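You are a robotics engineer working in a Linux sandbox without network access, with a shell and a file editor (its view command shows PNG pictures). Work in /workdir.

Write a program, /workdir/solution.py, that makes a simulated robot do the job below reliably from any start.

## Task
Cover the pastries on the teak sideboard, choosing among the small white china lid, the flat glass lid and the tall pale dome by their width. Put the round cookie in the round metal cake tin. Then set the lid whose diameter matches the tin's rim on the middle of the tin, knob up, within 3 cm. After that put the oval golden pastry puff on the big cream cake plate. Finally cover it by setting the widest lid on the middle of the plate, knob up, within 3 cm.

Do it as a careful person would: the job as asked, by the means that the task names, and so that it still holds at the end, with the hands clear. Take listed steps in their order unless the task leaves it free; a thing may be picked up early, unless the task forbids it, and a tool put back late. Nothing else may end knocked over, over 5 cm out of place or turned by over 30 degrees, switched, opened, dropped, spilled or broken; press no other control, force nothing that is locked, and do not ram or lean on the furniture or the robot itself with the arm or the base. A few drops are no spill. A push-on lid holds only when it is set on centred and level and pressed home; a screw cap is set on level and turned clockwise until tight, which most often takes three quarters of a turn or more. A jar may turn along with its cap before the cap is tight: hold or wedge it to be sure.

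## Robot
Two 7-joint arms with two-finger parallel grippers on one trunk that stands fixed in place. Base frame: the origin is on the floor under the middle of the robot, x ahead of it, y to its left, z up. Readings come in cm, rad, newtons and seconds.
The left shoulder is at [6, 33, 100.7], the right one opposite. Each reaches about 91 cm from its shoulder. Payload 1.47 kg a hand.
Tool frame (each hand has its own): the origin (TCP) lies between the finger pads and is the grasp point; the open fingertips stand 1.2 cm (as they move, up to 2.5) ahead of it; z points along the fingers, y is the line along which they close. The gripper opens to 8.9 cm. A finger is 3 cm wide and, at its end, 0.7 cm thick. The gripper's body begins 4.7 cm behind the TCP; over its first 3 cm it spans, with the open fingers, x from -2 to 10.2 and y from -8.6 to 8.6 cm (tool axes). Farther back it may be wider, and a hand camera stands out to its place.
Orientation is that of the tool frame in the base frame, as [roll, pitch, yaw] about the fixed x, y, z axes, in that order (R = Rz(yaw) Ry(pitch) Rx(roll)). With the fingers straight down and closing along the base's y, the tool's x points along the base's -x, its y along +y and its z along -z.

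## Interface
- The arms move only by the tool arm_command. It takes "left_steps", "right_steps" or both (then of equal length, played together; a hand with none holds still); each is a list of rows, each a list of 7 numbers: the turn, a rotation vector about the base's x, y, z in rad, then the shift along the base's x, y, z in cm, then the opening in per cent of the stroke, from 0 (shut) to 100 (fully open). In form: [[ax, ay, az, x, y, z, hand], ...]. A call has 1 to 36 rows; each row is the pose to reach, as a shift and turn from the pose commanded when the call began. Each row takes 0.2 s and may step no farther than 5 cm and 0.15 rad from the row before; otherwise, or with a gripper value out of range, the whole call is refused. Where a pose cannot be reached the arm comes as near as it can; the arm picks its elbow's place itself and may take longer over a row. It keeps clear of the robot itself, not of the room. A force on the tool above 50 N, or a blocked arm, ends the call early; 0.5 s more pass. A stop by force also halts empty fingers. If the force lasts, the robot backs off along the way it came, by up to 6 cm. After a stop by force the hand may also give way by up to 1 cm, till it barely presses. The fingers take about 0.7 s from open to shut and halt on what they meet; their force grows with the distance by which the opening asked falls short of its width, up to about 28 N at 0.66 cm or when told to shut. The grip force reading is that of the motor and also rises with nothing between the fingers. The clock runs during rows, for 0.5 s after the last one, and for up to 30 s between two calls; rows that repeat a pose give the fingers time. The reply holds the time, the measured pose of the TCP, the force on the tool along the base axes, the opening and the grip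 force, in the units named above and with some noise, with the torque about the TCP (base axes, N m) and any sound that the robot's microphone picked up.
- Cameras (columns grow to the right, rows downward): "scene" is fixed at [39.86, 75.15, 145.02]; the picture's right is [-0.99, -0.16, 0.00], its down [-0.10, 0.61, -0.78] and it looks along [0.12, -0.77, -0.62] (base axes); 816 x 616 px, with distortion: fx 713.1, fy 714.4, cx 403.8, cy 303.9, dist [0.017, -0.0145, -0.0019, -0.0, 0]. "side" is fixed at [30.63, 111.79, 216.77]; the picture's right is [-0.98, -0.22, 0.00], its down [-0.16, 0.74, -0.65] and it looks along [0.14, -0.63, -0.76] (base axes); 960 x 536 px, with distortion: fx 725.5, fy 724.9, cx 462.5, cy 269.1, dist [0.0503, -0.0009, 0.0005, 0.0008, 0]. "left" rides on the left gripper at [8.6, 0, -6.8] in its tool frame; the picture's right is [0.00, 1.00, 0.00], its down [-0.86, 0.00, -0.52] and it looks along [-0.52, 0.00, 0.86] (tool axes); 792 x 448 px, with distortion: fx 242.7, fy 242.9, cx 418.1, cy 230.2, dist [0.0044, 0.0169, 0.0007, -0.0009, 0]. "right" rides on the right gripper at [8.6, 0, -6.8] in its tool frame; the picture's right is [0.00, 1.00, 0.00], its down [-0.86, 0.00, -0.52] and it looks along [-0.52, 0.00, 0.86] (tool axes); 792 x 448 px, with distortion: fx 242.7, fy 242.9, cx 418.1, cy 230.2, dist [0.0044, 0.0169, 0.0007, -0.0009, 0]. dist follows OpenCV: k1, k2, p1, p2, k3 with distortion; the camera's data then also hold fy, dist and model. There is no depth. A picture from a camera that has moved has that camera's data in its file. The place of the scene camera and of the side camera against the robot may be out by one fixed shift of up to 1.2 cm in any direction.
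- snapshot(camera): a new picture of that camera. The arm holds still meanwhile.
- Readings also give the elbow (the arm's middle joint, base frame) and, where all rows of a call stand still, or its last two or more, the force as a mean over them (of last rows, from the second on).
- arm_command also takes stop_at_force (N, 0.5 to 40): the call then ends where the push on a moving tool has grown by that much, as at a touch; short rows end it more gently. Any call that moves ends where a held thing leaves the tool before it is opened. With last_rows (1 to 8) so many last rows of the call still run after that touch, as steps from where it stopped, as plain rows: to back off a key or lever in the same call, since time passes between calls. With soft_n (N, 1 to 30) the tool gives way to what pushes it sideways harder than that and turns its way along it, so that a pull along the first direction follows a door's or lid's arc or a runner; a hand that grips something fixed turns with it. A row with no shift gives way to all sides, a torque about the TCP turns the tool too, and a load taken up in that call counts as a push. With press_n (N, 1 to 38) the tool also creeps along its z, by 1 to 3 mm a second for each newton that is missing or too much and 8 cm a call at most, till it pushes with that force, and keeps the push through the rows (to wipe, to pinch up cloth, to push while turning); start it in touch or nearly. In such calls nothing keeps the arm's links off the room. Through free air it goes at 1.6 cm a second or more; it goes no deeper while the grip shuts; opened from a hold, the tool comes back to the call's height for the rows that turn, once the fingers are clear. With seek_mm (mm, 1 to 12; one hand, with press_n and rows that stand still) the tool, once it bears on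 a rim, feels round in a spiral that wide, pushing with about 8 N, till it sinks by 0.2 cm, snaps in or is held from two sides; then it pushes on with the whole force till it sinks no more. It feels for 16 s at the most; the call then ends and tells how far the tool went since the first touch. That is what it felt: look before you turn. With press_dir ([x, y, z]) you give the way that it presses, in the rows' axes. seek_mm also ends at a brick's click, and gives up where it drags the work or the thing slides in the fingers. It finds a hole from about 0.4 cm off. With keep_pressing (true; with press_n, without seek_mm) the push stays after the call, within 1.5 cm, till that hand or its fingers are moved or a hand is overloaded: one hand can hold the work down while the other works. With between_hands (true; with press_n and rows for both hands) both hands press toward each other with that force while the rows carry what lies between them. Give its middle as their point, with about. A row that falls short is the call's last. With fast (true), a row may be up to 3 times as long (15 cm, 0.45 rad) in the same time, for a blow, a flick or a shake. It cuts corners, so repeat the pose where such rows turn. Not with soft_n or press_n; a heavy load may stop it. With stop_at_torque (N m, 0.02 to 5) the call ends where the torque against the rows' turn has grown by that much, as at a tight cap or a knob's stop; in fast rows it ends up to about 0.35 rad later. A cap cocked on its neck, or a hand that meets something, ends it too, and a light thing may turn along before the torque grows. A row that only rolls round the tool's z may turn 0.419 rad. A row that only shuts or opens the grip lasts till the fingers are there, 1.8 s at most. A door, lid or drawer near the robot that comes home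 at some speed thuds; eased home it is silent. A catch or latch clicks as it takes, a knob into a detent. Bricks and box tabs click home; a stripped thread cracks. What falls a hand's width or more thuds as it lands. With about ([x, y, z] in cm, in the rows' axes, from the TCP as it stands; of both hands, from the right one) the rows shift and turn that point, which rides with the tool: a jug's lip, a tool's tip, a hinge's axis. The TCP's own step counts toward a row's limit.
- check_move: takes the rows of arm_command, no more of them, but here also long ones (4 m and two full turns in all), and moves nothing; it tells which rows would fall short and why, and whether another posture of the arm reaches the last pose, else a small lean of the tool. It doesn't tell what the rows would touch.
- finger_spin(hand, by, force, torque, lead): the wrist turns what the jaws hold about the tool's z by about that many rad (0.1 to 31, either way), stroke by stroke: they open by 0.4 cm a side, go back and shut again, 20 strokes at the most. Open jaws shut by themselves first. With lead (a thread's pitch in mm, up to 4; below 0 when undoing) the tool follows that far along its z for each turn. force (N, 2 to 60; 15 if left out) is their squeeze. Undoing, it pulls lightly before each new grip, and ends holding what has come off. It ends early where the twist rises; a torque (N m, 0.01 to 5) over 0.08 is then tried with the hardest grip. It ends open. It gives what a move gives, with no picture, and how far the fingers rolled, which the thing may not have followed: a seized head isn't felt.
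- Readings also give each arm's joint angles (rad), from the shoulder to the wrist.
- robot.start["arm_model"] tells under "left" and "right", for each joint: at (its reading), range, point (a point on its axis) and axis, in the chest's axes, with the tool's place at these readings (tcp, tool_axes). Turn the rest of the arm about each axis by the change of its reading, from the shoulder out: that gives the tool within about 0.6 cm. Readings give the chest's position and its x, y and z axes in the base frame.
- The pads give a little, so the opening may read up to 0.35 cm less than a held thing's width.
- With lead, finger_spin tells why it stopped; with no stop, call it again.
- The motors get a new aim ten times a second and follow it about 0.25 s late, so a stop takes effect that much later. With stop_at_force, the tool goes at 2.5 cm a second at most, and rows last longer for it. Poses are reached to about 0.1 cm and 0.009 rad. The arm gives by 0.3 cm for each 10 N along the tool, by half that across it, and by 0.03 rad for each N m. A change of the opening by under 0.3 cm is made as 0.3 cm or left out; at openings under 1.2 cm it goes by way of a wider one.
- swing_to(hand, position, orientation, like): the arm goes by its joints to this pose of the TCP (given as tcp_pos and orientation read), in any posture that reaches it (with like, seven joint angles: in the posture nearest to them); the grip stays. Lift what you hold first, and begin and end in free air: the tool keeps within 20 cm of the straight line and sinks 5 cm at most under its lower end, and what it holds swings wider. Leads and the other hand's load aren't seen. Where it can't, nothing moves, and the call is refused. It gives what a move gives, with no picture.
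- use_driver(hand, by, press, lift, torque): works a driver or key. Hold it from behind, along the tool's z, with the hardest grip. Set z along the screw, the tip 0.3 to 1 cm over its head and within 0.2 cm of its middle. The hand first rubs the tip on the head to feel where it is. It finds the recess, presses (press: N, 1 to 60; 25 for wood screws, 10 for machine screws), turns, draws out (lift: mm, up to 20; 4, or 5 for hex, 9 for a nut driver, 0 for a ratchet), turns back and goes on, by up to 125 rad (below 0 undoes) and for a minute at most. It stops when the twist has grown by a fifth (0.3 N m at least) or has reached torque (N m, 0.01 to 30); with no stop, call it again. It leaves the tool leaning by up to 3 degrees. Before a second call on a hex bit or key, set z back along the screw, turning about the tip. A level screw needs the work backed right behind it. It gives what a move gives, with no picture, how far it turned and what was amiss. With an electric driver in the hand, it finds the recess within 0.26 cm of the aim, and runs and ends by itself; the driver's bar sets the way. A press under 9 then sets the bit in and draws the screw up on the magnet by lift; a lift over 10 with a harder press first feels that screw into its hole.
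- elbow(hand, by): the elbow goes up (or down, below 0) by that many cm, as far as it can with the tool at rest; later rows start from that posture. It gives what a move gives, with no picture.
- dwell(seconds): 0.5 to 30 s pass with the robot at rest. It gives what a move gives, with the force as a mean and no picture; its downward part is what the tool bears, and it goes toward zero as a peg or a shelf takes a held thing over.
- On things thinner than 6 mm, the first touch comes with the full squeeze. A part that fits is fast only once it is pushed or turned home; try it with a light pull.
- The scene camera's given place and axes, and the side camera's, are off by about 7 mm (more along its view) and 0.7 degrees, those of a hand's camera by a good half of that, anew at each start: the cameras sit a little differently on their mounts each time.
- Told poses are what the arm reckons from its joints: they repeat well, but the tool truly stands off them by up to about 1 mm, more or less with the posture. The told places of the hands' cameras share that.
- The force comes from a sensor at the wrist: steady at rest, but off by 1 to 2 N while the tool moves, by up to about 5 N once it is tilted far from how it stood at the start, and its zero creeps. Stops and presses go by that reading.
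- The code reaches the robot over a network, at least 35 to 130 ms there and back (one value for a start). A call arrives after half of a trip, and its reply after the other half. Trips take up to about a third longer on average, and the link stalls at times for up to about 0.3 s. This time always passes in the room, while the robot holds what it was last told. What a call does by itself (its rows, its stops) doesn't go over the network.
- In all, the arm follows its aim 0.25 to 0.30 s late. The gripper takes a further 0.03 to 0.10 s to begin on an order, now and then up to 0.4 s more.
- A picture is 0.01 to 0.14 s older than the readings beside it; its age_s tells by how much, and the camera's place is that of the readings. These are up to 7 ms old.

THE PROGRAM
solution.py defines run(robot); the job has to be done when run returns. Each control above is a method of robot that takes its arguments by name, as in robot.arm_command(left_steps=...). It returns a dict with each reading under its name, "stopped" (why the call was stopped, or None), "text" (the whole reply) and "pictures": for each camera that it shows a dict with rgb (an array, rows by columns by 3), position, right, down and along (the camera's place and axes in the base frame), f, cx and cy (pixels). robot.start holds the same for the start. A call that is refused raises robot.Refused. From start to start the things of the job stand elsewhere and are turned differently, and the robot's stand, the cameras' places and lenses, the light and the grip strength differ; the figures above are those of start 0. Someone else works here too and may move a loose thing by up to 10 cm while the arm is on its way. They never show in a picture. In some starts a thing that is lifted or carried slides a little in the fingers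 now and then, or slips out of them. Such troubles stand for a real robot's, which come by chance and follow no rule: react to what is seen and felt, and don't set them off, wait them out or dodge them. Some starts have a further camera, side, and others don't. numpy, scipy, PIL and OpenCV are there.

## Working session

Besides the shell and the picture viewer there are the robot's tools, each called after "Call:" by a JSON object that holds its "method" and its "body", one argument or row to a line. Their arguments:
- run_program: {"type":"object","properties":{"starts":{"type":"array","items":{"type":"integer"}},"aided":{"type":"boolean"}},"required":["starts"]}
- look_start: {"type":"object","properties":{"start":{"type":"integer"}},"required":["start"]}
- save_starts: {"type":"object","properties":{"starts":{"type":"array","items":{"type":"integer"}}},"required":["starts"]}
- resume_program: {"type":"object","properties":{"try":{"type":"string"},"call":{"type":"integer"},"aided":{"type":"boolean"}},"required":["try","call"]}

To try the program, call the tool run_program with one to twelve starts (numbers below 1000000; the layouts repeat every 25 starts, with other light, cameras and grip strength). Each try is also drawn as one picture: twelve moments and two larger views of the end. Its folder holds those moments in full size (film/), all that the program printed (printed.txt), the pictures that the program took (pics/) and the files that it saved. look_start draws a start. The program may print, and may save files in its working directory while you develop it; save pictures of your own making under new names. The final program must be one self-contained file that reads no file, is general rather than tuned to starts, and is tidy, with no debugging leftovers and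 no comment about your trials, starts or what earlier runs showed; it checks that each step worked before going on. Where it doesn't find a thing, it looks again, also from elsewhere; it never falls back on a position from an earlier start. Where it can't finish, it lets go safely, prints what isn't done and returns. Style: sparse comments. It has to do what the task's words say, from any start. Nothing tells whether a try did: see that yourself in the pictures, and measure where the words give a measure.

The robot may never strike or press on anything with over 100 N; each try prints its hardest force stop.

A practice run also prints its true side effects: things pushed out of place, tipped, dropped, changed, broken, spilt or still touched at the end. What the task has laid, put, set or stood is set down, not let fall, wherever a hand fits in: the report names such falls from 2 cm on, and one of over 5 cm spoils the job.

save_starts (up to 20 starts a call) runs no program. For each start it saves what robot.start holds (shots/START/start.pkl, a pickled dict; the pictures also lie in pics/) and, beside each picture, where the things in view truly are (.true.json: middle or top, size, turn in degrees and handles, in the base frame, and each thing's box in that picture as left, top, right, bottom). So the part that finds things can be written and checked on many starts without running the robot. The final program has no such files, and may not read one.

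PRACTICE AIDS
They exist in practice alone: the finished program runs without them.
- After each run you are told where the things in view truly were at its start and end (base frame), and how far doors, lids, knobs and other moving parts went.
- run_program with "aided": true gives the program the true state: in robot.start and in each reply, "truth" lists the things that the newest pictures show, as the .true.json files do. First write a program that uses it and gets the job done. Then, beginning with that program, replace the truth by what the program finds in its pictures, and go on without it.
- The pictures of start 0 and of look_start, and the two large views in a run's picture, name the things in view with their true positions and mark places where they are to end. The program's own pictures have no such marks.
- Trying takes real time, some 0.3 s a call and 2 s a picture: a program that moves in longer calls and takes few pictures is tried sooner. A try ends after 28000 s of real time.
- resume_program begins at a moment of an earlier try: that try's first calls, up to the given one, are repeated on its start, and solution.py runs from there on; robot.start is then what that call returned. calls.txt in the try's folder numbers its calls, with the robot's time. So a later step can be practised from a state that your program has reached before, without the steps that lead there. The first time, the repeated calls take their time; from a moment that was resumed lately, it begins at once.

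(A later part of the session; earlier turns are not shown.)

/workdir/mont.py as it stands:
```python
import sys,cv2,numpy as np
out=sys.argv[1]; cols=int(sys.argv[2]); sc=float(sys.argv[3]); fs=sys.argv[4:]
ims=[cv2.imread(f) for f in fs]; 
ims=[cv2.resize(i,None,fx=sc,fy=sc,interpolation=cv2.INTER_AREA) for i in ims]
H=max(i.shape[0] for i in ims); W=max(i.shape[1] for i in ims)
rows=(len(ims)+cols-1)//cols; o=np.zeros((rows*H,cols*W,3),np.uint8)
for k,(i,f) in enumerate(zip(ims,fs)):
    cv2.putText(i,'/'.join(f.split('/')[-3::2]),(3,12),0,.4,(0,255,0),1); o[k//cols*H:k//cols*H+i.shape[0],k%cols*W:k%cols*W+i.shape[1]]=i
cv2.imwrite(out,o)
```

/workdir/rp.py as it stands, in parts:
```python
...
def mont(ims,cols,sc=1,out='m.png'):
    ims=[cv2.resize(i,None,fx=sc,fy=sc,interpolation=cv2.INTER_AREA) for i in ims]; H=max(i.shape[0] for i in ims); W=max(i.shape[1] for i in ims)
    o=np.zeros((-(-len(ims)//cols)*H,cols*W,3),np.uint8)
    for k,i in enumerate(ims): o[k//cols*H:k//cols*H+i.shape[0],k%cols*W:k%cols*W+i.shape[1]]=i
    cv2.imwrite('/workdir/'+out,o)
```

Call:
{"method": "run_program", "body": {
  "starts": [5000,5001,5002,5003,5004,5005,5006,5007,5008,5009,5010,5011]
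}}

```text
start 5000: the program ran to its end; ended at 155 s after 112 calls; force stops 0; side effects: none; picture: runs/074_start5000/film.png
truly, at the start (base frame, cm): cashew cookie middle [53.1, -13.7, 83.4], turned 81.0 degrees; round cake tin middle [59.0, 0.0, 86.0], turned -90.0 degrees; glass pot lid middle [79.0, 1.0, 85.2], turned -90.0 degrees; curry puff middle [50.3, -23.5, 84.3], turned -128.0 degrees; cake plate middle [63.0, 25.0, 83.9], turned -90.0 degrees; cake dome middle [72.7, -19.0, 89.5], turned -90.0 degrees; big black oven door middle [48.0, -57.4, 103.1], turned to 0.0 degrees (shut 0.0, open 88.0); china mug lid middle [52.0, 42.0, 84.5], turned -90.0 degrees
truly, at the end (base frame, cm): cashew cookie middle [59.1, -0.1, 83.7], turned 83.0 degrees; round cake tin middle [59.0, 0.0, 86.0], turned -90.0 degrees; glass pot lid middle [59.1, 0.0, 91.2], turned -107.0 degrees; cake plate middle [63.0, 25.0, 83.9], turned -90.0 degrees; cake dome middle [63.2, 24.9, 90.5], turned -100.0 degrees; big black oven door middle [48.0, -57.4, 103.1], turned to 0.0 degrees (shut 0.0, open 88.0); pink towel middle [56.4, -61.0, 117.3], its own corners [[45.9, -28.8, 103.7], [47.0, -95.9, 104.9], [77.2, -93.2, 113.3], [77.1, -29.3, 113.0]], 69% lying open; back blind slat middle [87.0, 2.2, 145.5], turned to 0.0 degrees (shut -2.0, open 70.0); back blind slat middle [87.0, 9.9, 145.5], turned to -0.0 degrees (shut -2.0, open 70.0)
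truly, parts that move: big black oven door turns from 0 (shut) to 88 (open) degrees: 0 at the start, 0 to 0 on the way, 0 at the end; back blind slat turns from -2 (shut) to 70 (open) degrees: 0 at the start, 0 to 0 on the way, 0 at the end; back blind slat turns from -2 (shut) to 70 (open) degrees: 0 at the start, 0 to 0 on the way, -0 at the end; teak sideboard eighth door turns from 0 (shut) to 100 (open) degrees: 0 at the start, 0 to 0 on the way, 0 at the end; back blind slat turns from -2 (shut) to 70 (open) degrees: 0 at the start, 0 to 0 on the way, 0 at the end; back blind slat turns from -2 (shut) to 70 (open) degrees: 0 at the start, 0 to 0 on the way, 0 at the end

start 5001: the program ran to its end; ended at 150 s after 114 calls; force stops 0; side effects: none; picture: runs/074_start5001/film.png
truly, at the start (base frame, cm): cashew cookie middle [51.4, -22.0, 83.4], turned 22.0 degrees; round cake tin middle [54.0, -5.0, 86.0], turned -90.0 degrees; glass pot lid middle [74.0, -4.0, 85.2], turned -90.0 degrees; curry puff middle [44.8, -25.1, 84.3], turned -87.0 degrees; cake plate middle [58.0, 20.0, 83.9], turned -90.0 degrees; cake dome middle [67.7, -24.0, 89.5], turned -90.0 degrees; china mug lid middle [47.0, 37.0, 84.5], turned -90.0 degrees
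truly, at the end (base frame, cm): cashew cookie middle [54.1, -5.1, 83.7], turned 22.0 degrees; round cake tin middle [54.0, -5.0, 86.0], turned -90.0 degrees; glass pot lid middle [54.0, -5.0, 91.2], turned -76.0 degrees; cake plate middle [58.0, 20.0, 83.9], turned -90.0 degrees; cake dome middle [58.4, 19.8, 90.5], turned -90.0 degrees; big black oven door middle [43.0, -62.3, 103.1], turned to 0.0 degrees (shut 0.0, open 88.0); pink towel middle [51.4, -66.0, 117.3], its own corners [[40.9, -33.8, 103.7], [42.1, -100.9, 104.9], [72.2, -98.2, 113.3], [72.1, -34.3, 113.0]], 69% lying open; back blind slat middle [82.0, -2.8, 145.5], turned to 0.0 degrees (shut -2.0, open 70.0); back blind slat middle [82.0, 4.9, 145.5], turned to 0.0 degrees (shut -2.0, open 70.0)
truly, parts that move: big black oven door turns from 0 (shut) to 88 (open) degrees: 0 at the start, 0 to 0 on the way, 0 at the end; back blind slat turns from -2 (shut) to 70 (open) degrees: 0 at the start, 0 to 0 on the way, 0 at the end; back blind slat turns from -2 (shut) to 70 (open) degrees: 0 at the start, 0 to 0 on the way, 0 at the end; teak sideboard eighth door turns from 0 (shut) to 100 (open) degrees: 0 at the start, 0 to 0 on the way, 0 at the end; back blind slat turns from -2 (shut) to 70 (open) degrees: 0 at the start, 0 to 0 on the way, 0 at the end; back blind slat turns from -2 (shut) to 70 (open) degrees: 0 at the start, 0 to 0 on the way, 0 at the end; back blind slat turns from -2 (shut) to 70 (open) degrees: 0 at the start, 0 to 0 on the way, 0 at the end

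start 5002: the program ran to its end; ended at 203 s after 153 calls; force stops 0; side effects: none; picture: runs/074_start5002/film.png
truly, at the start (base frame, cm): cashew cookie middle [59.6, -13.8, 83.4], turned 41.0 degrees; round cake tin middle [64.0, 0.0, 86.0], turned -90.0 degrees; glass pot lid middle [84.0, 1.0, 85.2], turned -90.0 degrees; curry puff middle [57.9, -24.6, 84.3], turned -164.0 degrees; cake plate middle [68.0, 25.0, 83.9], turned -90.0 degrees; cake dome middle [77.7, -19.0, 89.5], turned -90.0 degrees; china mug lid middle [57.0, 42.0, 84.5], turned -90.0 degrees; big black oven door middle [53.0, -57.4, 103.1], turned to 0.0 degrees (shut 0.0, open 88.0)
truly, at the end (base frame, cm): cashew cookie middle [63.8, -0.2, 83.7], turned 41.0 degrees; round cake tin middle [64.0, 0.0, 86.0], turned -90.0 degrees; glass pot lid middle [63.8, -0.2, 91.2], turned -90.0 degrees; cake plate middle [68.0, 25.0, 83.9], turned -90.0 degrees; cake dome middle [67.7, 24.7, 90.5], turned -92.0 degrees; big black oven door middle [53.0, -57.4, 103.1], turned to 0.0 degrees (shut 0.0, open 88.0); pink towel middle [61.4, -61.0, 117.3], its own corners [[50.9, -28.8, 103.7], [52.0, -95.9, 104.9], [82.2, -93.3, 113.3], [82.1, -29.3, 113.0]], 69% lying open
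truly, parts that move: big black oven door turns from 0 (shut) to 88 (open) degrees: 0 at the start, 0 to 0 on the way, 0 at the end; back blind slat turns from -2 (shut) to 70 (open) degrees: 0 at the start, 0 to 0 on the way, 0 at the end; back blind slat turns from -2 (shut) to 70 (open) degrees: 0 at the start, 0 to 0 on the way, 0 at the end; teak sideboard eighth door turns from 0 (shut) to 100 (open) degrees: 0 at the start, 0 to 0 on the way, 0 at the end
Trying again: the puff slipped out

start 5003: the program ran to its end; ended at 152 s after 114 calls; force stops 0; side effects: none; picture: runs/074_start5003/film.png
truly, at the start (base frame, cm): cashew cookie middle [51.7, -8.1, 83.4], turned 16.0 degrees; round cake tin middle [60.0, 6.2, 86.0], turned -180.0 degrees; glass pot lid middle [79.0, 6.0, 85.2], turned -90.0 degrees; curry puff middle [49.7, -19.7, 84.3], turned 43.0 degrees; cake plate middle [63.0, 30.0, 83.9], turned -90.0 degrees; cake dome middle [72.7, -14.0, 89.5], turned -90.0 degrees; china mug lid middle [52.0, 47.0, 84.5], turned -90.0 degrees; drinking glass middle [61.0, 55.0, 88.8], turned -90.0 degrees; big black oven door middle [48.0, -52.4, 103.1], turned to 0.0 degrees (shut 0.0, open 88.0)
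truly, at the end (base frame, cm): cashew cookie middle [60.1, 6.5, 83.7], turned 18.0 degrees; round cake tin middle [60.0, 6.2, 86.0], turned -180.0 degrees; glass pot lid middle [60.1, 6.6, 91.2], turned -78.0 degrees; cake plate middle [63.0, 30.0, 83.9], turned -90.0 degrees; cake dome middle [63.2, 30.2, 90.5], turned -61.0 degrees; big black oven door middle [48.0, -52.4, 103.1], turned to 0.0 degrees (shut 0.0, open 88.0); pink towel middle [56.4, -56.0, 117.3], its own corners [[46.5, -24.2, 103.6], [47.1, -90.9, 104.9], [77.2, -88.2, 113.3], [77.1, -24.3, 113.0]], 68% lying open
truly, parts that move: big black oven door turns from 0 (shut) to 88 (open) degrees: 0 at the start, 0 to 0 on the way, 0 at the end; back blind slat turns from -2 (shut) to 70 (open) degrees: 0 at the start, 0 to 0 on the way, 0 at the end; back blind slat turns from -2 (shut) to 70 (open) degrees: 0 at the start, 0 to 0 on the way, 0 at the end; teak sideboard eighth door turns from 0 (shut) to 100 (open) degrees: 0 at the start, 0 to 0 on the way, 0 at the end

start 5004: the program ran to its end; ended at 148 s after 112 calls; force stops 0; side effects: none; picture: runs/074_start5004/film.png
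truly, at the start (base frame, cm): cashew cookie middle [55.5, -15.0, 83.4], turned 9.0 degrees; round cake tin middle [59.0, 0.0, 86.0], turned -90.0 degrees; glass pot lid middle [79.0, 1.0, 85.2], turned -90.0 degrees; curry puff middle [56.5, -23.3, 84.3], turned 142.0 degrees; cake plate middle [63.0, 25.0, 83.9], turned -90.0 degrees; cake dome middle [72.7, -19.0, 89.5], turned -90.0 degrees; big black oven door middle [48.0, -57.4, 103.1], turned to 0.0 degrees (shut 0.0, open 88.0); china mug lid middle [52.0, 42.0, 84.5], turned -90.0 degrees
truly, at the end (base frame, cm): cashew cookie middle [58.9, 0.0, 83.7], turned 6.0 degrees; round cake tin middle [59.0, 0.0, 86.0], turned -90.0 degrees; glass pot lid middle [58.9, 0.0, 91.2], turned -105.0 degrees; cake plate middle [63.0, 25.0, 83.9], turned -90.0 degrees; cake dome middle [62.8, 25.1, 90.5], turned -94.0 degrees; big black oven door middle [48.0, -57.4, 103.1], turned to 0.0 degrees (shut 0.0, open 88.0); pink towel middle [56.4, -61.0, 117.3], its own corners [[45.9, -28.9, 103.6], [47.1, -95.9, 104.9], [77.2, -93.3, 113.3], [77.1, -29.3, 113.0]], 69% lying open; back blind slat middle [87.0, 2.2, 145.5], turned to 0.0 degrees (shut -2.0, open 70.0); back blind slat middle [87.0, 9.9, 145.5], turned to 0.0 degrees (shut -2.0, open 70.0)
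truly, parts that move: big black oven door turns from 0 (shut) to 88 (open) degrees: 0 at the start, 0 to 0 on the way, 0 at the end; back blind slat turns from -2 (shut) to 70 (open) degrees: 0 at the start, 0 to 0 on the way, 0 at the end; back blind slat turns from -2 (shut) to 70 (open) degrees: 0 at the start, 0 to 0 on the way, 0 at the end; teak sideboard eighth door turns from 0 (shut) to 100 (open) degrees: 0 at the start, 0 to 0 on the way, 0 at the end; back blind slat turns from -2 (shut) to 70 (open) degrees: 0 at the start, 0 to 0 on the way, 0 at the end; back blind slat turns from -2 (shut) to 70 (open) degrees: 0 at the start, 0 to 0 on the way, 0 at the end

start 5005: the program ran to its end; ended at 179 s after 137 calls; force stops 0; side effects: none; picture: runs/074_start5005/film.png
truly, at the start (base frame, cm): cashew cookie middle [54.0, -10.0, 83.4], turned -90.0 degrees; round cake tin middle [55.8, 6.4, 86.0], turned -179.0 degrees; glass pot lid middle [79.0, 6.0, 85.2], turned -90.0 degrees; curry puff middle [57.2, -17.9, 84.3], turned -140.0 degrees; cake plate middle [63.0, 30.0, 83.9], turned -90.0 degrees; cake dome middle [72.7, -14.0, 89.5], turned -90.0 degrees; big black oven door middle [48.0, -52.4, 103.1], turned to 0.0 degrees (shut 0.0, open 88.0)
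truly, at the end (base frame, cm): cashew cookie middle [55.9, 6.5, 83.7], turned -103.0 degrees; round cake tin middle [55.8, 6.4, 86.0], turned -179.0 degrees; glass pot lid middle [55.8, 6.4, 91.2], turned -109.0 degrees; cake plate middle [63.0, 30.0, 83.9], turned -90.0 degrees; cake dome middle [63.2, 29.8, 90.5], turned -90.0 degrees; big black oven door middle [48.0, -52.4, 103.1], turned to 0.0 degrees (shut 0.0, open 88.0); pink towel middle [56.4, -56.0, 117.3], its own corners [[46.5, -24.2, 103.6], [47.1, -90.9, 104.9], [77.2, -88.2, 113.3], [77.1, -24.3, 113.0]], 68% lying open; back blind slat middle [87.0, 7.2, 145.5], turned to 0.0 degrees (shut -2.0, open 70.0); back blind slat middle [87.0, 14.9, 145.5], turned to 0.0 degrees (shut -2.0, open 70.0)
truly, parts that move: big black oven door turns from 0 (shut) to 88 (open) degrees: 0 at the start, 0 to 0 on the way, 0 at the end; back blind slat turns from -2 (shut) to 70 (open) degrees: 0 at the start, 0 to 0 on the way, 0 at the end; teak sideboard eighth door turns from 0 (shut) to 100 (open) degrees: 0 at the start, 0 to 0 on the way, 0 at the end; back blind slat turns from -2 (shut) to 70 (open) degrees: 0 at the start, 0 to 0 on the way, 0 at the end; back blind slat turns from -2 (shut) to 70 (open) degrees: 0 at the start, 0 to 0 on the way, 0 at the end; back blind slat turns from -2 (shut) to 70 (open) degrees: 0 at the start, 0 to 0 on the way, 0 at the end; back blind slat turns from -2 (shut) to 70 (open) degrees: 0 at the start, 0 to 0 on the way, 0 at the end; back blind slat turns from -2 (shut) to 70 (open) degrees: 0 at the start, 0 to 0 on the way, 0 at the end

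start 5006: the program ran to its end; ended at 155 s after 120 calls; force stops 0; side effects: none; picture: runs/074_start5006/film.png
truly, at the start (base frame, cm): cashew cookie middle [56.2, -14.8, 83.4], turned 42.0 degrees; round cake tin middle [59.0, 0.0, 86.0], turned -90.0 degrees; glass pot lid middle [79.0, 1.0, 85.2], turned -90.0 degrees; curry puff middle [50.6, -24.0, 84.3], turned 135.0 degrees; cake plate middle [63.0, 25.0, 83.9], turned -90.0 degrees; cake dome middle [72.7, -19.0, 89.5], turned -90.0 degrees; big black oven door middle [48.0, -57.3, 103.1], turned to 0.0 degrees (shut 0.0, open 88.0); china mug lid middle [52.0, 42.0, 84.5], turned -90.0 degrees; pink towel middle [56.4, -61.0, 117.3], its own corners [[46.0, -28.9, 103.6], [47.1, -95.9, 104.9], [77.2, -93.2, 113.3], [77.1, -29.3, 113.0]], 68% lying open
truly, at the end (base frame, cm): cashew cookie middle [59.3, 0.1, 83.7], turned 46.0 degrees; round cake tin middle [59.0, 0.0, 86.0], turned -90.0 degrees; glass pot lid middle [59.3, 0.4, 91.2], turned -90.0 degrees; cake plate middle [63.0, 25.0, 83.9], turned -90.0 degrees; cake dome middle [63.3, 25.3, 90.5], turned -91.0 degrees; big black oven door middle [48.0, -57.3, 103.1], turned to 0.0 degrees (shut 0.0, open 88.0); pink towel middle [56.4, -61.0, 117.3], its own corners [[46.0, -28.9, 103.6], [47.1, -95.9, 104.9], [77.2, -93.2, 113.3], [77.1, -29.3, 113.0]], 69% lying open; back blind slat middle [87.0, 2.2, 145.5], turned to 0.0 degrees (shut -2.0, open 70.0); back blind slat middle [87.0, 9.9, 145.5], turned to -0.0 degrees (shut -2.0, open 70.0)
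truly, parts that move: big black oven door turns from 0 (shut) to 88 (open) degrees: 0 at the start, 0 to 0 on the way, 0 at the end; back blind slat turns from -2 (shut) to 70 (open) degrees: 0 at the start, 0 to 0 on the way, 0 at the end; back blind slat turns from -2 (shut) to 70 (open) degrees: 0 at the start, 0 to 0 on the way, -0 at the end; teak sideboard eighth door turns from 0 (shut) to 100 (open) degrees: 0 at the start, 0 to 0 on the way, 0 at the end; back blind slat turns from -2 (shut) to 70 (open) degrees: 0 at the start, 0 to 0 on the way, 0 at the end; back blind slat turns from -2 (shut) to 70 (open) degrees: 0 at the start, 0 to 0 on the way, 0 at the end; back blind slat turns from -2 (shut) to 70 (open) degrees: 0 at the start, 0 to 0 on the way, 0 at the end

start 5007: the program ran to its end; ended at 207 s after 156 calls; force stops 0; side effects: none; picture: runs/074_start5007/film.png
truly, at the start (base frame, cm): cashew cookie middle [50.2, -16.3, 83.4], turned -44.0 degrees; round cake tin middle [59.0, 0.0, 86.0], turned -90.0 degrees; glass pot lid middle [79.0, 1.0, 85.2], turned -90.0 degrees; curry puff middle [52.1, -23.3, 84.3], turned 6.0 degrees; cake plate middle [63.0, 25.0, 83.9], turned -90.0 degrees; cake dome middle [72.7, -19.0, 89.5], turned -90.0 degrees; china mug lid middle [52.0, 42.0, 84.5], turned -90.0 degrees
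truly, at the end (base frame, cm): cashew cookie middle [59.1, 0.1, 83.7], turned -45.0 degrees; round cake tin middle [59.0, 0.0, 86.0], turned -90.0 degrees; glass pot lid middle [59.0, 0.1, 91.2], turned -77.0 degrees; cake plate middle [63.0, 25.0, 83.9], turned -90.0 degrees; cake dome middle [63.1, 25.0, 90.5], turned -87.0 degrees; big black oven door middle [48.0, -57.4, 103.1], turned to 0.0 degrees (shut 0.0, open 88.0); pink towel middle [56.4, -61.0, 117.3], its own corners [[45.9, -28.8, 103.7], [47.0, -95.9, 104.9], [77.2, -93.2, 113.3], [77.1, -29.3, 113.0]], 69% lying open; back blind slat middle [87.0, 2.2, 145.5], turned to 0.0 degrees (shut -2.0, open 70.0); back blind slat middle [87.0, 9.9, 145.5], turned to 0.0 degrees (shut -2.0, open 70.0)
truly, parts that move: big black oven door turns from 0 (shut) to 88 (open) degrees: 0 at the start, 0 to 0 on the way, 0 at the end; back blind slat turns from -2 (shut) to 70 (open) degrees: 0 at the start, 0 to 0 on the way, 0 at the end; back blind slat turns from -2 (shut) to 70 (open) degrees: 0 at the start, 0 to 0 on the way, 0 at the end; teak sideboard eighth door turns from 0 (shut) to 100 (open) degrees: 0 at the start, 0 to 0 on the way, 0 at the end; back blind slat turns from -2 (shut) to 70 (open) degrees: 0 at the start, 0 to 0 on the way, 0 at the end; back blind slat turns from -2 (shut) to 70 (open) degrees: 0 at the start, 0 to 0 on the way, 0 at the end
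Trying again: the glass lid slipped out

start 5008: the program ran to its end; ended at 201 s after 147 calls; force stops 0; side effects: none; picture: runs/074_start5008/film.png
truly, at the start (base frame, cm): cashew cookie middle [52.3, -13.9, 83.4], turned 170.0 degrees; round cake tin middle [59.0, 1.3, 86.0], turned 87.0 degrees; glass pot lid middle [79.0, 1.0, 85.2], turned -90.0 degrees; curry puff middle [50.2, -25.4, 84.3], turned 26.0 degrees; cake plate middle [63.0, 25.0, 83.9], turned -90.0 degrees; cake dome middle [72.7, -19.0, 89.5], turned -90.0 degrees; china mug lid middle [52.0, 42.0, 84.5], turned -90.0 degrees
truly, at the end (base frame, cm): cashew cookie middle [58.7, 1.3, 83.7], turned 171.0 degrees; round cake tin middle [59.0, 1.3, 86.0], turned 87.0 degrees; glass pot lid middle [58.8, 1.3, 91.2], turned -76.0 degrees; cake plate middle [63.0, 25.0, 83.9], turned -90.0 degrees; cake dome middle [63.0, 25.0, 90.5], turned -87.0 degrees; big black oven door middle [48.0, -57.4, 103.1], turned to 0.0 degrees (shut 0.0, open 88.0); pink towel middle [56.4, -61.0, 117.3], its own corners [[46.1, -29.0, 103.6], [47.1, -95.9, 104.9], [77.2, -93.3, 113.3], [77.1, -29.3, 113.0]], 68% lying open; back blind slat middle [87.0, 2.2, 145.5], turned to 0.0 degrees (shut -2.0, open 70.0); back blind slat middle [87.0, 9.9, 145.5], turned to 0.0 degrees (shut -2.0, open 70.0)
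truly, parts that move: big black oven door turns from 0 (shut) to 88 (open) degrees: 0 at the start, 0 to 0 on the way, 0 at the end; back blind slat turns from -2 (shut) to 70 (open) degrees: 0 at the start, 0 to 0 on the way, 0 at the end; back blind slat turns from -2 (shut) to 70 (open) degrees: 0 at the start, 0 to 0 on the way, 0 at the end; teak sideboard eighth door turns from 0 (shut) to 100 (open) degrees: 0 at the start, 0 to 0 on the way, 0 at the end; back blind slat turns from -2 (shut) to 70 (open) degrees: 0 at the start, 0 to 0 on the way, 0 at the end; back blind slat turns from -2 (shut) to 70 (open) degrees: 0 at the start, 0 to 0 on the way, 0 at the end; back blind slat turns from -2 (shut) to 70 (open) degrees: 0 at the start, 0 to 0 on the way, 0 at the end

start 5009: the program ran to its end; ended at 176 s after 142 calls; force stops 0; side effects: none; picture: runs/074_start5009/film.png
truly, at the start (base frame, cm): cashew cookie middle [44.0, -22.6, 83.4], turned 88.0 degrees; round cake tin middle [54.0, -5.0, 86.0], turned -90.0 degrees; glass pot lid middle [74.0, -4.0, 85.2], turned -90.0 degrees; curry puff middle [52.7, -22.8, 84.3], turned 109.0 degrees; cake plate middle [58.0, 20.0, 83.9], turned -90.0 degrees; cake dome middle [67.7, -24.0, 89.5], turned -90.0 degrees; china mug lid middle [47.0, 37.0, 84.5], turned -90.0 degrees; big black oven door middle [43.0, -62.4, 103.1], turned to 0.0 degrees (shut 0.0, open 88.0)
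truly, at the end (base frame, cm): cashew cookie middle [53.9, -5.0, 83.7], turned 89.0 degrees; round cake tin middle [54.0, -5.0, 86.0], turned -90.0 degrees; glass pot lid middle [53.5, -5.1, 91.2], turned -95.0 degrees; cake plate middle [58.0, 20.0, 83.9], turned -90.0 degrees; cake dome middle [58.1, 19.9, 90.5], turned -92.0 degrees; big black oven door middle [43.0, -62.4, 103.1], turned to 0.0 degrees (shut 0.0, open 88.0); pink towel middle [51.4, -66.0, 117.3], its own corners [[40.9, -33.8, 103.7], [42.0, -100.9, 104.9], [72.2, -98.2, 113.3], [72.1, -34.3, 113.0]], 69% lying open; back blind slat middle [82.0, -2.8, 145.5], turned to 0.0 degrees (shut -2.0, open 70.0); back blind slat middle [82.0, 4.9, 145.5], turned to 0.0 degrees (shut -2.0, open 70.0)
truly, parts that move: big black oven door turns from 0 (shut) to 88 (open) degrees: 0 at the start, 0 to 0 on the way, 0 at the end; back blind slat turns from -2 (shut) to 70 (open) degrees: 0 at the start, 0 to 0 on the way, 0 at the end; back blind slat turns from -2 (shut) to 70 (open) degrees: 0 at the start, 0 to 0 on the way, 0 at the end; teak sideboard eighth door turns from 0 (shut) to 100 (open) degrees: 0 at the start, 0 to 0 on the way, 0 at the end; back blind slat turns from -2 (shut) to 70 (open) degrees: 0 at the start, 0 to 0 on the way, 0 at the end; back blind slat turns from -2 (shut) to 70 (open) degrees: 0 at the start, 0 to 0 on the way, 0 at the end; back blind slat turns from -2 (shut) to 70 (open) degrees: 0 at the start, 0 to 0 on the way, 0 at the end
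Trying again: the dome slipped out

start 5010: the program ran to its end; ended at 180 s after 134 calls; force stops 0; side effects: none; picture: runs/074_start5010/film.png
truly, at the start (base frame, cm): cashew cookie middle [28.6, -43.6, 83.4], turned 121.0 degrees; round cake tin middle [45.3, -38.2, 86.0], turned -135.0 degrees; glass pot lid middle [60.1, -51.6, 85.2], turned -135.0 degrees; curry puff middle [22.4, -50.3, 84.3], turned 108.0 degrees; cake plate middle [65.8, -23.3, 83.9], turned -135.0 degrees; cake dome middle [41.6, -61.3, 89.5], turned -135.0 degrees; back blind slat middle [61.2, -61.8, 145.5], turned to 0.0 degrees (shut -2.0, open 70.0); back blind slat middle [55.8, -67.2, 145.5], turned to 0.0 degrees (shut -2.0, open 70.0); back blind slat middle [66.6, -56.4, 145.5], turned to 0.0 degrees (shut -2.0, open 70.0)
truly, at the end (base frame, cm): cashew cookie middle [45.4, -38.3, 83.7], turned 125.0 degrees; round cake tin middle [45.3, -38.2, 86.0], turned -135.0 degrees; glass pot lid middle [45.2, -38.4, 91.2], turned 165.0 degrees; curry puff middle [65.8, -23.6, 85.1], turned 165.0 degrees; cake plate middle [65.8, -23.3, 83.9], turned -135.0 degrees; cake dome middle [65.8, -23.4, 90.5], turned -101.0 degrees; china mug lid middle [70.0, -3.5, 84.5], turned -135.0 degrees; drinking glass middle [86.3, -19.8, 88.8], turned -135.0 degrees; drinking glass middle [82.0, -4.2, 88.8], turned -135.0 degrees; drinking glass middle [89.1, -11.3, 88.8], turned -135.0 degrees
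truly, parts that move: back blind slat turns from -2 (shut) to 70 (open) degrees: 0 at the start, 0 to 0 on the way, 0 at the end; back blind slat turns from -2 (shut) to 70 (open) degrees: 0 at the start, 0 to 0 on the way, 0 at the end; back blind slat turns from -2 (shut) to 70 (open) degrees: 0 at the start, 0 to 0 on the way, 0 at the end; back blind slat turns from -2 (shut) to 70 (open) degrees: 0 at the start, 0 to 0 on the way, 0 at the end; big black oven door turns from 0 (shut) to 88 (open) degrees: 0 at the start, 0 to 0 on the way, 0 at the end; teak sideboard eighth door turns from 0 (shut) to 100 (open) degrees: 0 at the start, 0 to 0 on the way, 0 at the end; back blind slat turns from -2 (shut) to 70 (open) degrees: 0 at the start, 0 to 0 on the way, 0 at the end

start 5011: the program ran to its end; ended at 184 s after 142 calls; force stops 0; side effects: none; picture: runs/074_start5011/film.png
truly, at the start (base frame, cm): cashew cookie middle [62.9, -9.1, 83.4], turned -11.0 degrees; round cake tin middle [64.0, 5.0, 86.0], turned -90.0 degrees; glass pot lid middle [84.0, 6.0, 85.2], turned -90.0 degrees; curry puff middle [59.6, -18.7, 84.3], turned -156.0 degrees; cake plate middle [68.0, 30.0, 83.9], turned -90.0 degrees; cake dome middle [77.7, -14.0, 89.5], turned -90.0 degrees; big black oven door middle [53.0, -52.4, 103.1], turned to 0.0 degrees (shut 0.0, open 88.0)
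truly, at the end (base frame, cm): cashew cookie middle [63.8, 5.3, 83.7], turned -18.0 degrees; round cake tin middle [64.0, 5.0, 86.0], turned -90.0 degrees; glass pot lid middle [63.8, 5.4, 91.2], turned -102.0 degrees; cake plate middle [68.0, 30.0, 83.9], turned -90.0 degrees; cake dome middle [68.1, 30.1, 90.5], turned -86.0 degrees; big black oven door middle [53.0, -52.4, 103.1], turned to 0.0 degrees (shut 0.0, open 88.0); pink towel middle [61.4, -56.0, 117.3], its own corners [[50.9, -23.8, 103.7], [52.0, -90.9, 104.9], [82.2, -88.3, 113.3], [82.1, -24.3, 113.0]], 69% lying open; back blind slat middle [92.0, 7.2, 145.5], turned to 0.0 degrees (shut -2.0, open 70.0); back blind slat middle [92.0, 14.9, 145.5], turned to -0.0 degrees (shut -2.0, open 70.0)
truly, parts that move: big black oven door turns from 0 (shut) to 88 (open) degrees: 0 at the start, 0 to 0 on the way, 0 at the end; back blind slat turns from -2 (shut) to 70 (open) degrees: 0 at the start, 0 to 0 on the way, 0 at the end; back blind slat turns from -2 (shut) to 70 (open) degrees: 0 at the start, 0 to 0 on the way, -0 at the end; teak sideboard eighth door turns from 0 (shut) to 100 (open) degrees: 0 at the start, 0 to 0 on the way, 0 at the end
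```

```bash
cd /workdir && ls runs/074_start5000/pics | tail -32 | tr '\n' ' '; cat > puffm.sh <<'EOF'
#!/bin/bash
# the scene picture taken while the dome hovers... and the one before the dome is lifted
cd /workdir; fs=""
for r in "$@"; do fs="$fs $(ls runs/$r/pics/*_scene.png | tail -4 | head -1)"; done
python mont.py m.png 4 0.5 $fs
EOF
chmod +x puffm.sh; ./puffm.sh $(cd runs; ls -d 074_*)
```

```text
099_left.json 099_left.png 100_scene.json 100_scene.png 101_side.json 101_side.png 103_left.json 103_left.png 106_left.json 106_left.png 107_scene.json 107_scene.png 108_side.json 108_side.png 114_left.json 114_left.png 115_scene.json 115_scene.png 116_side.json 116_side.png 123_left.json 123_left.png 124_scene.json 124_scene.png 125_side.json 125_side.png 127_left.json 127_left.png 128_scene.json 128_scene.png 129_side.json 129_side.png 
```

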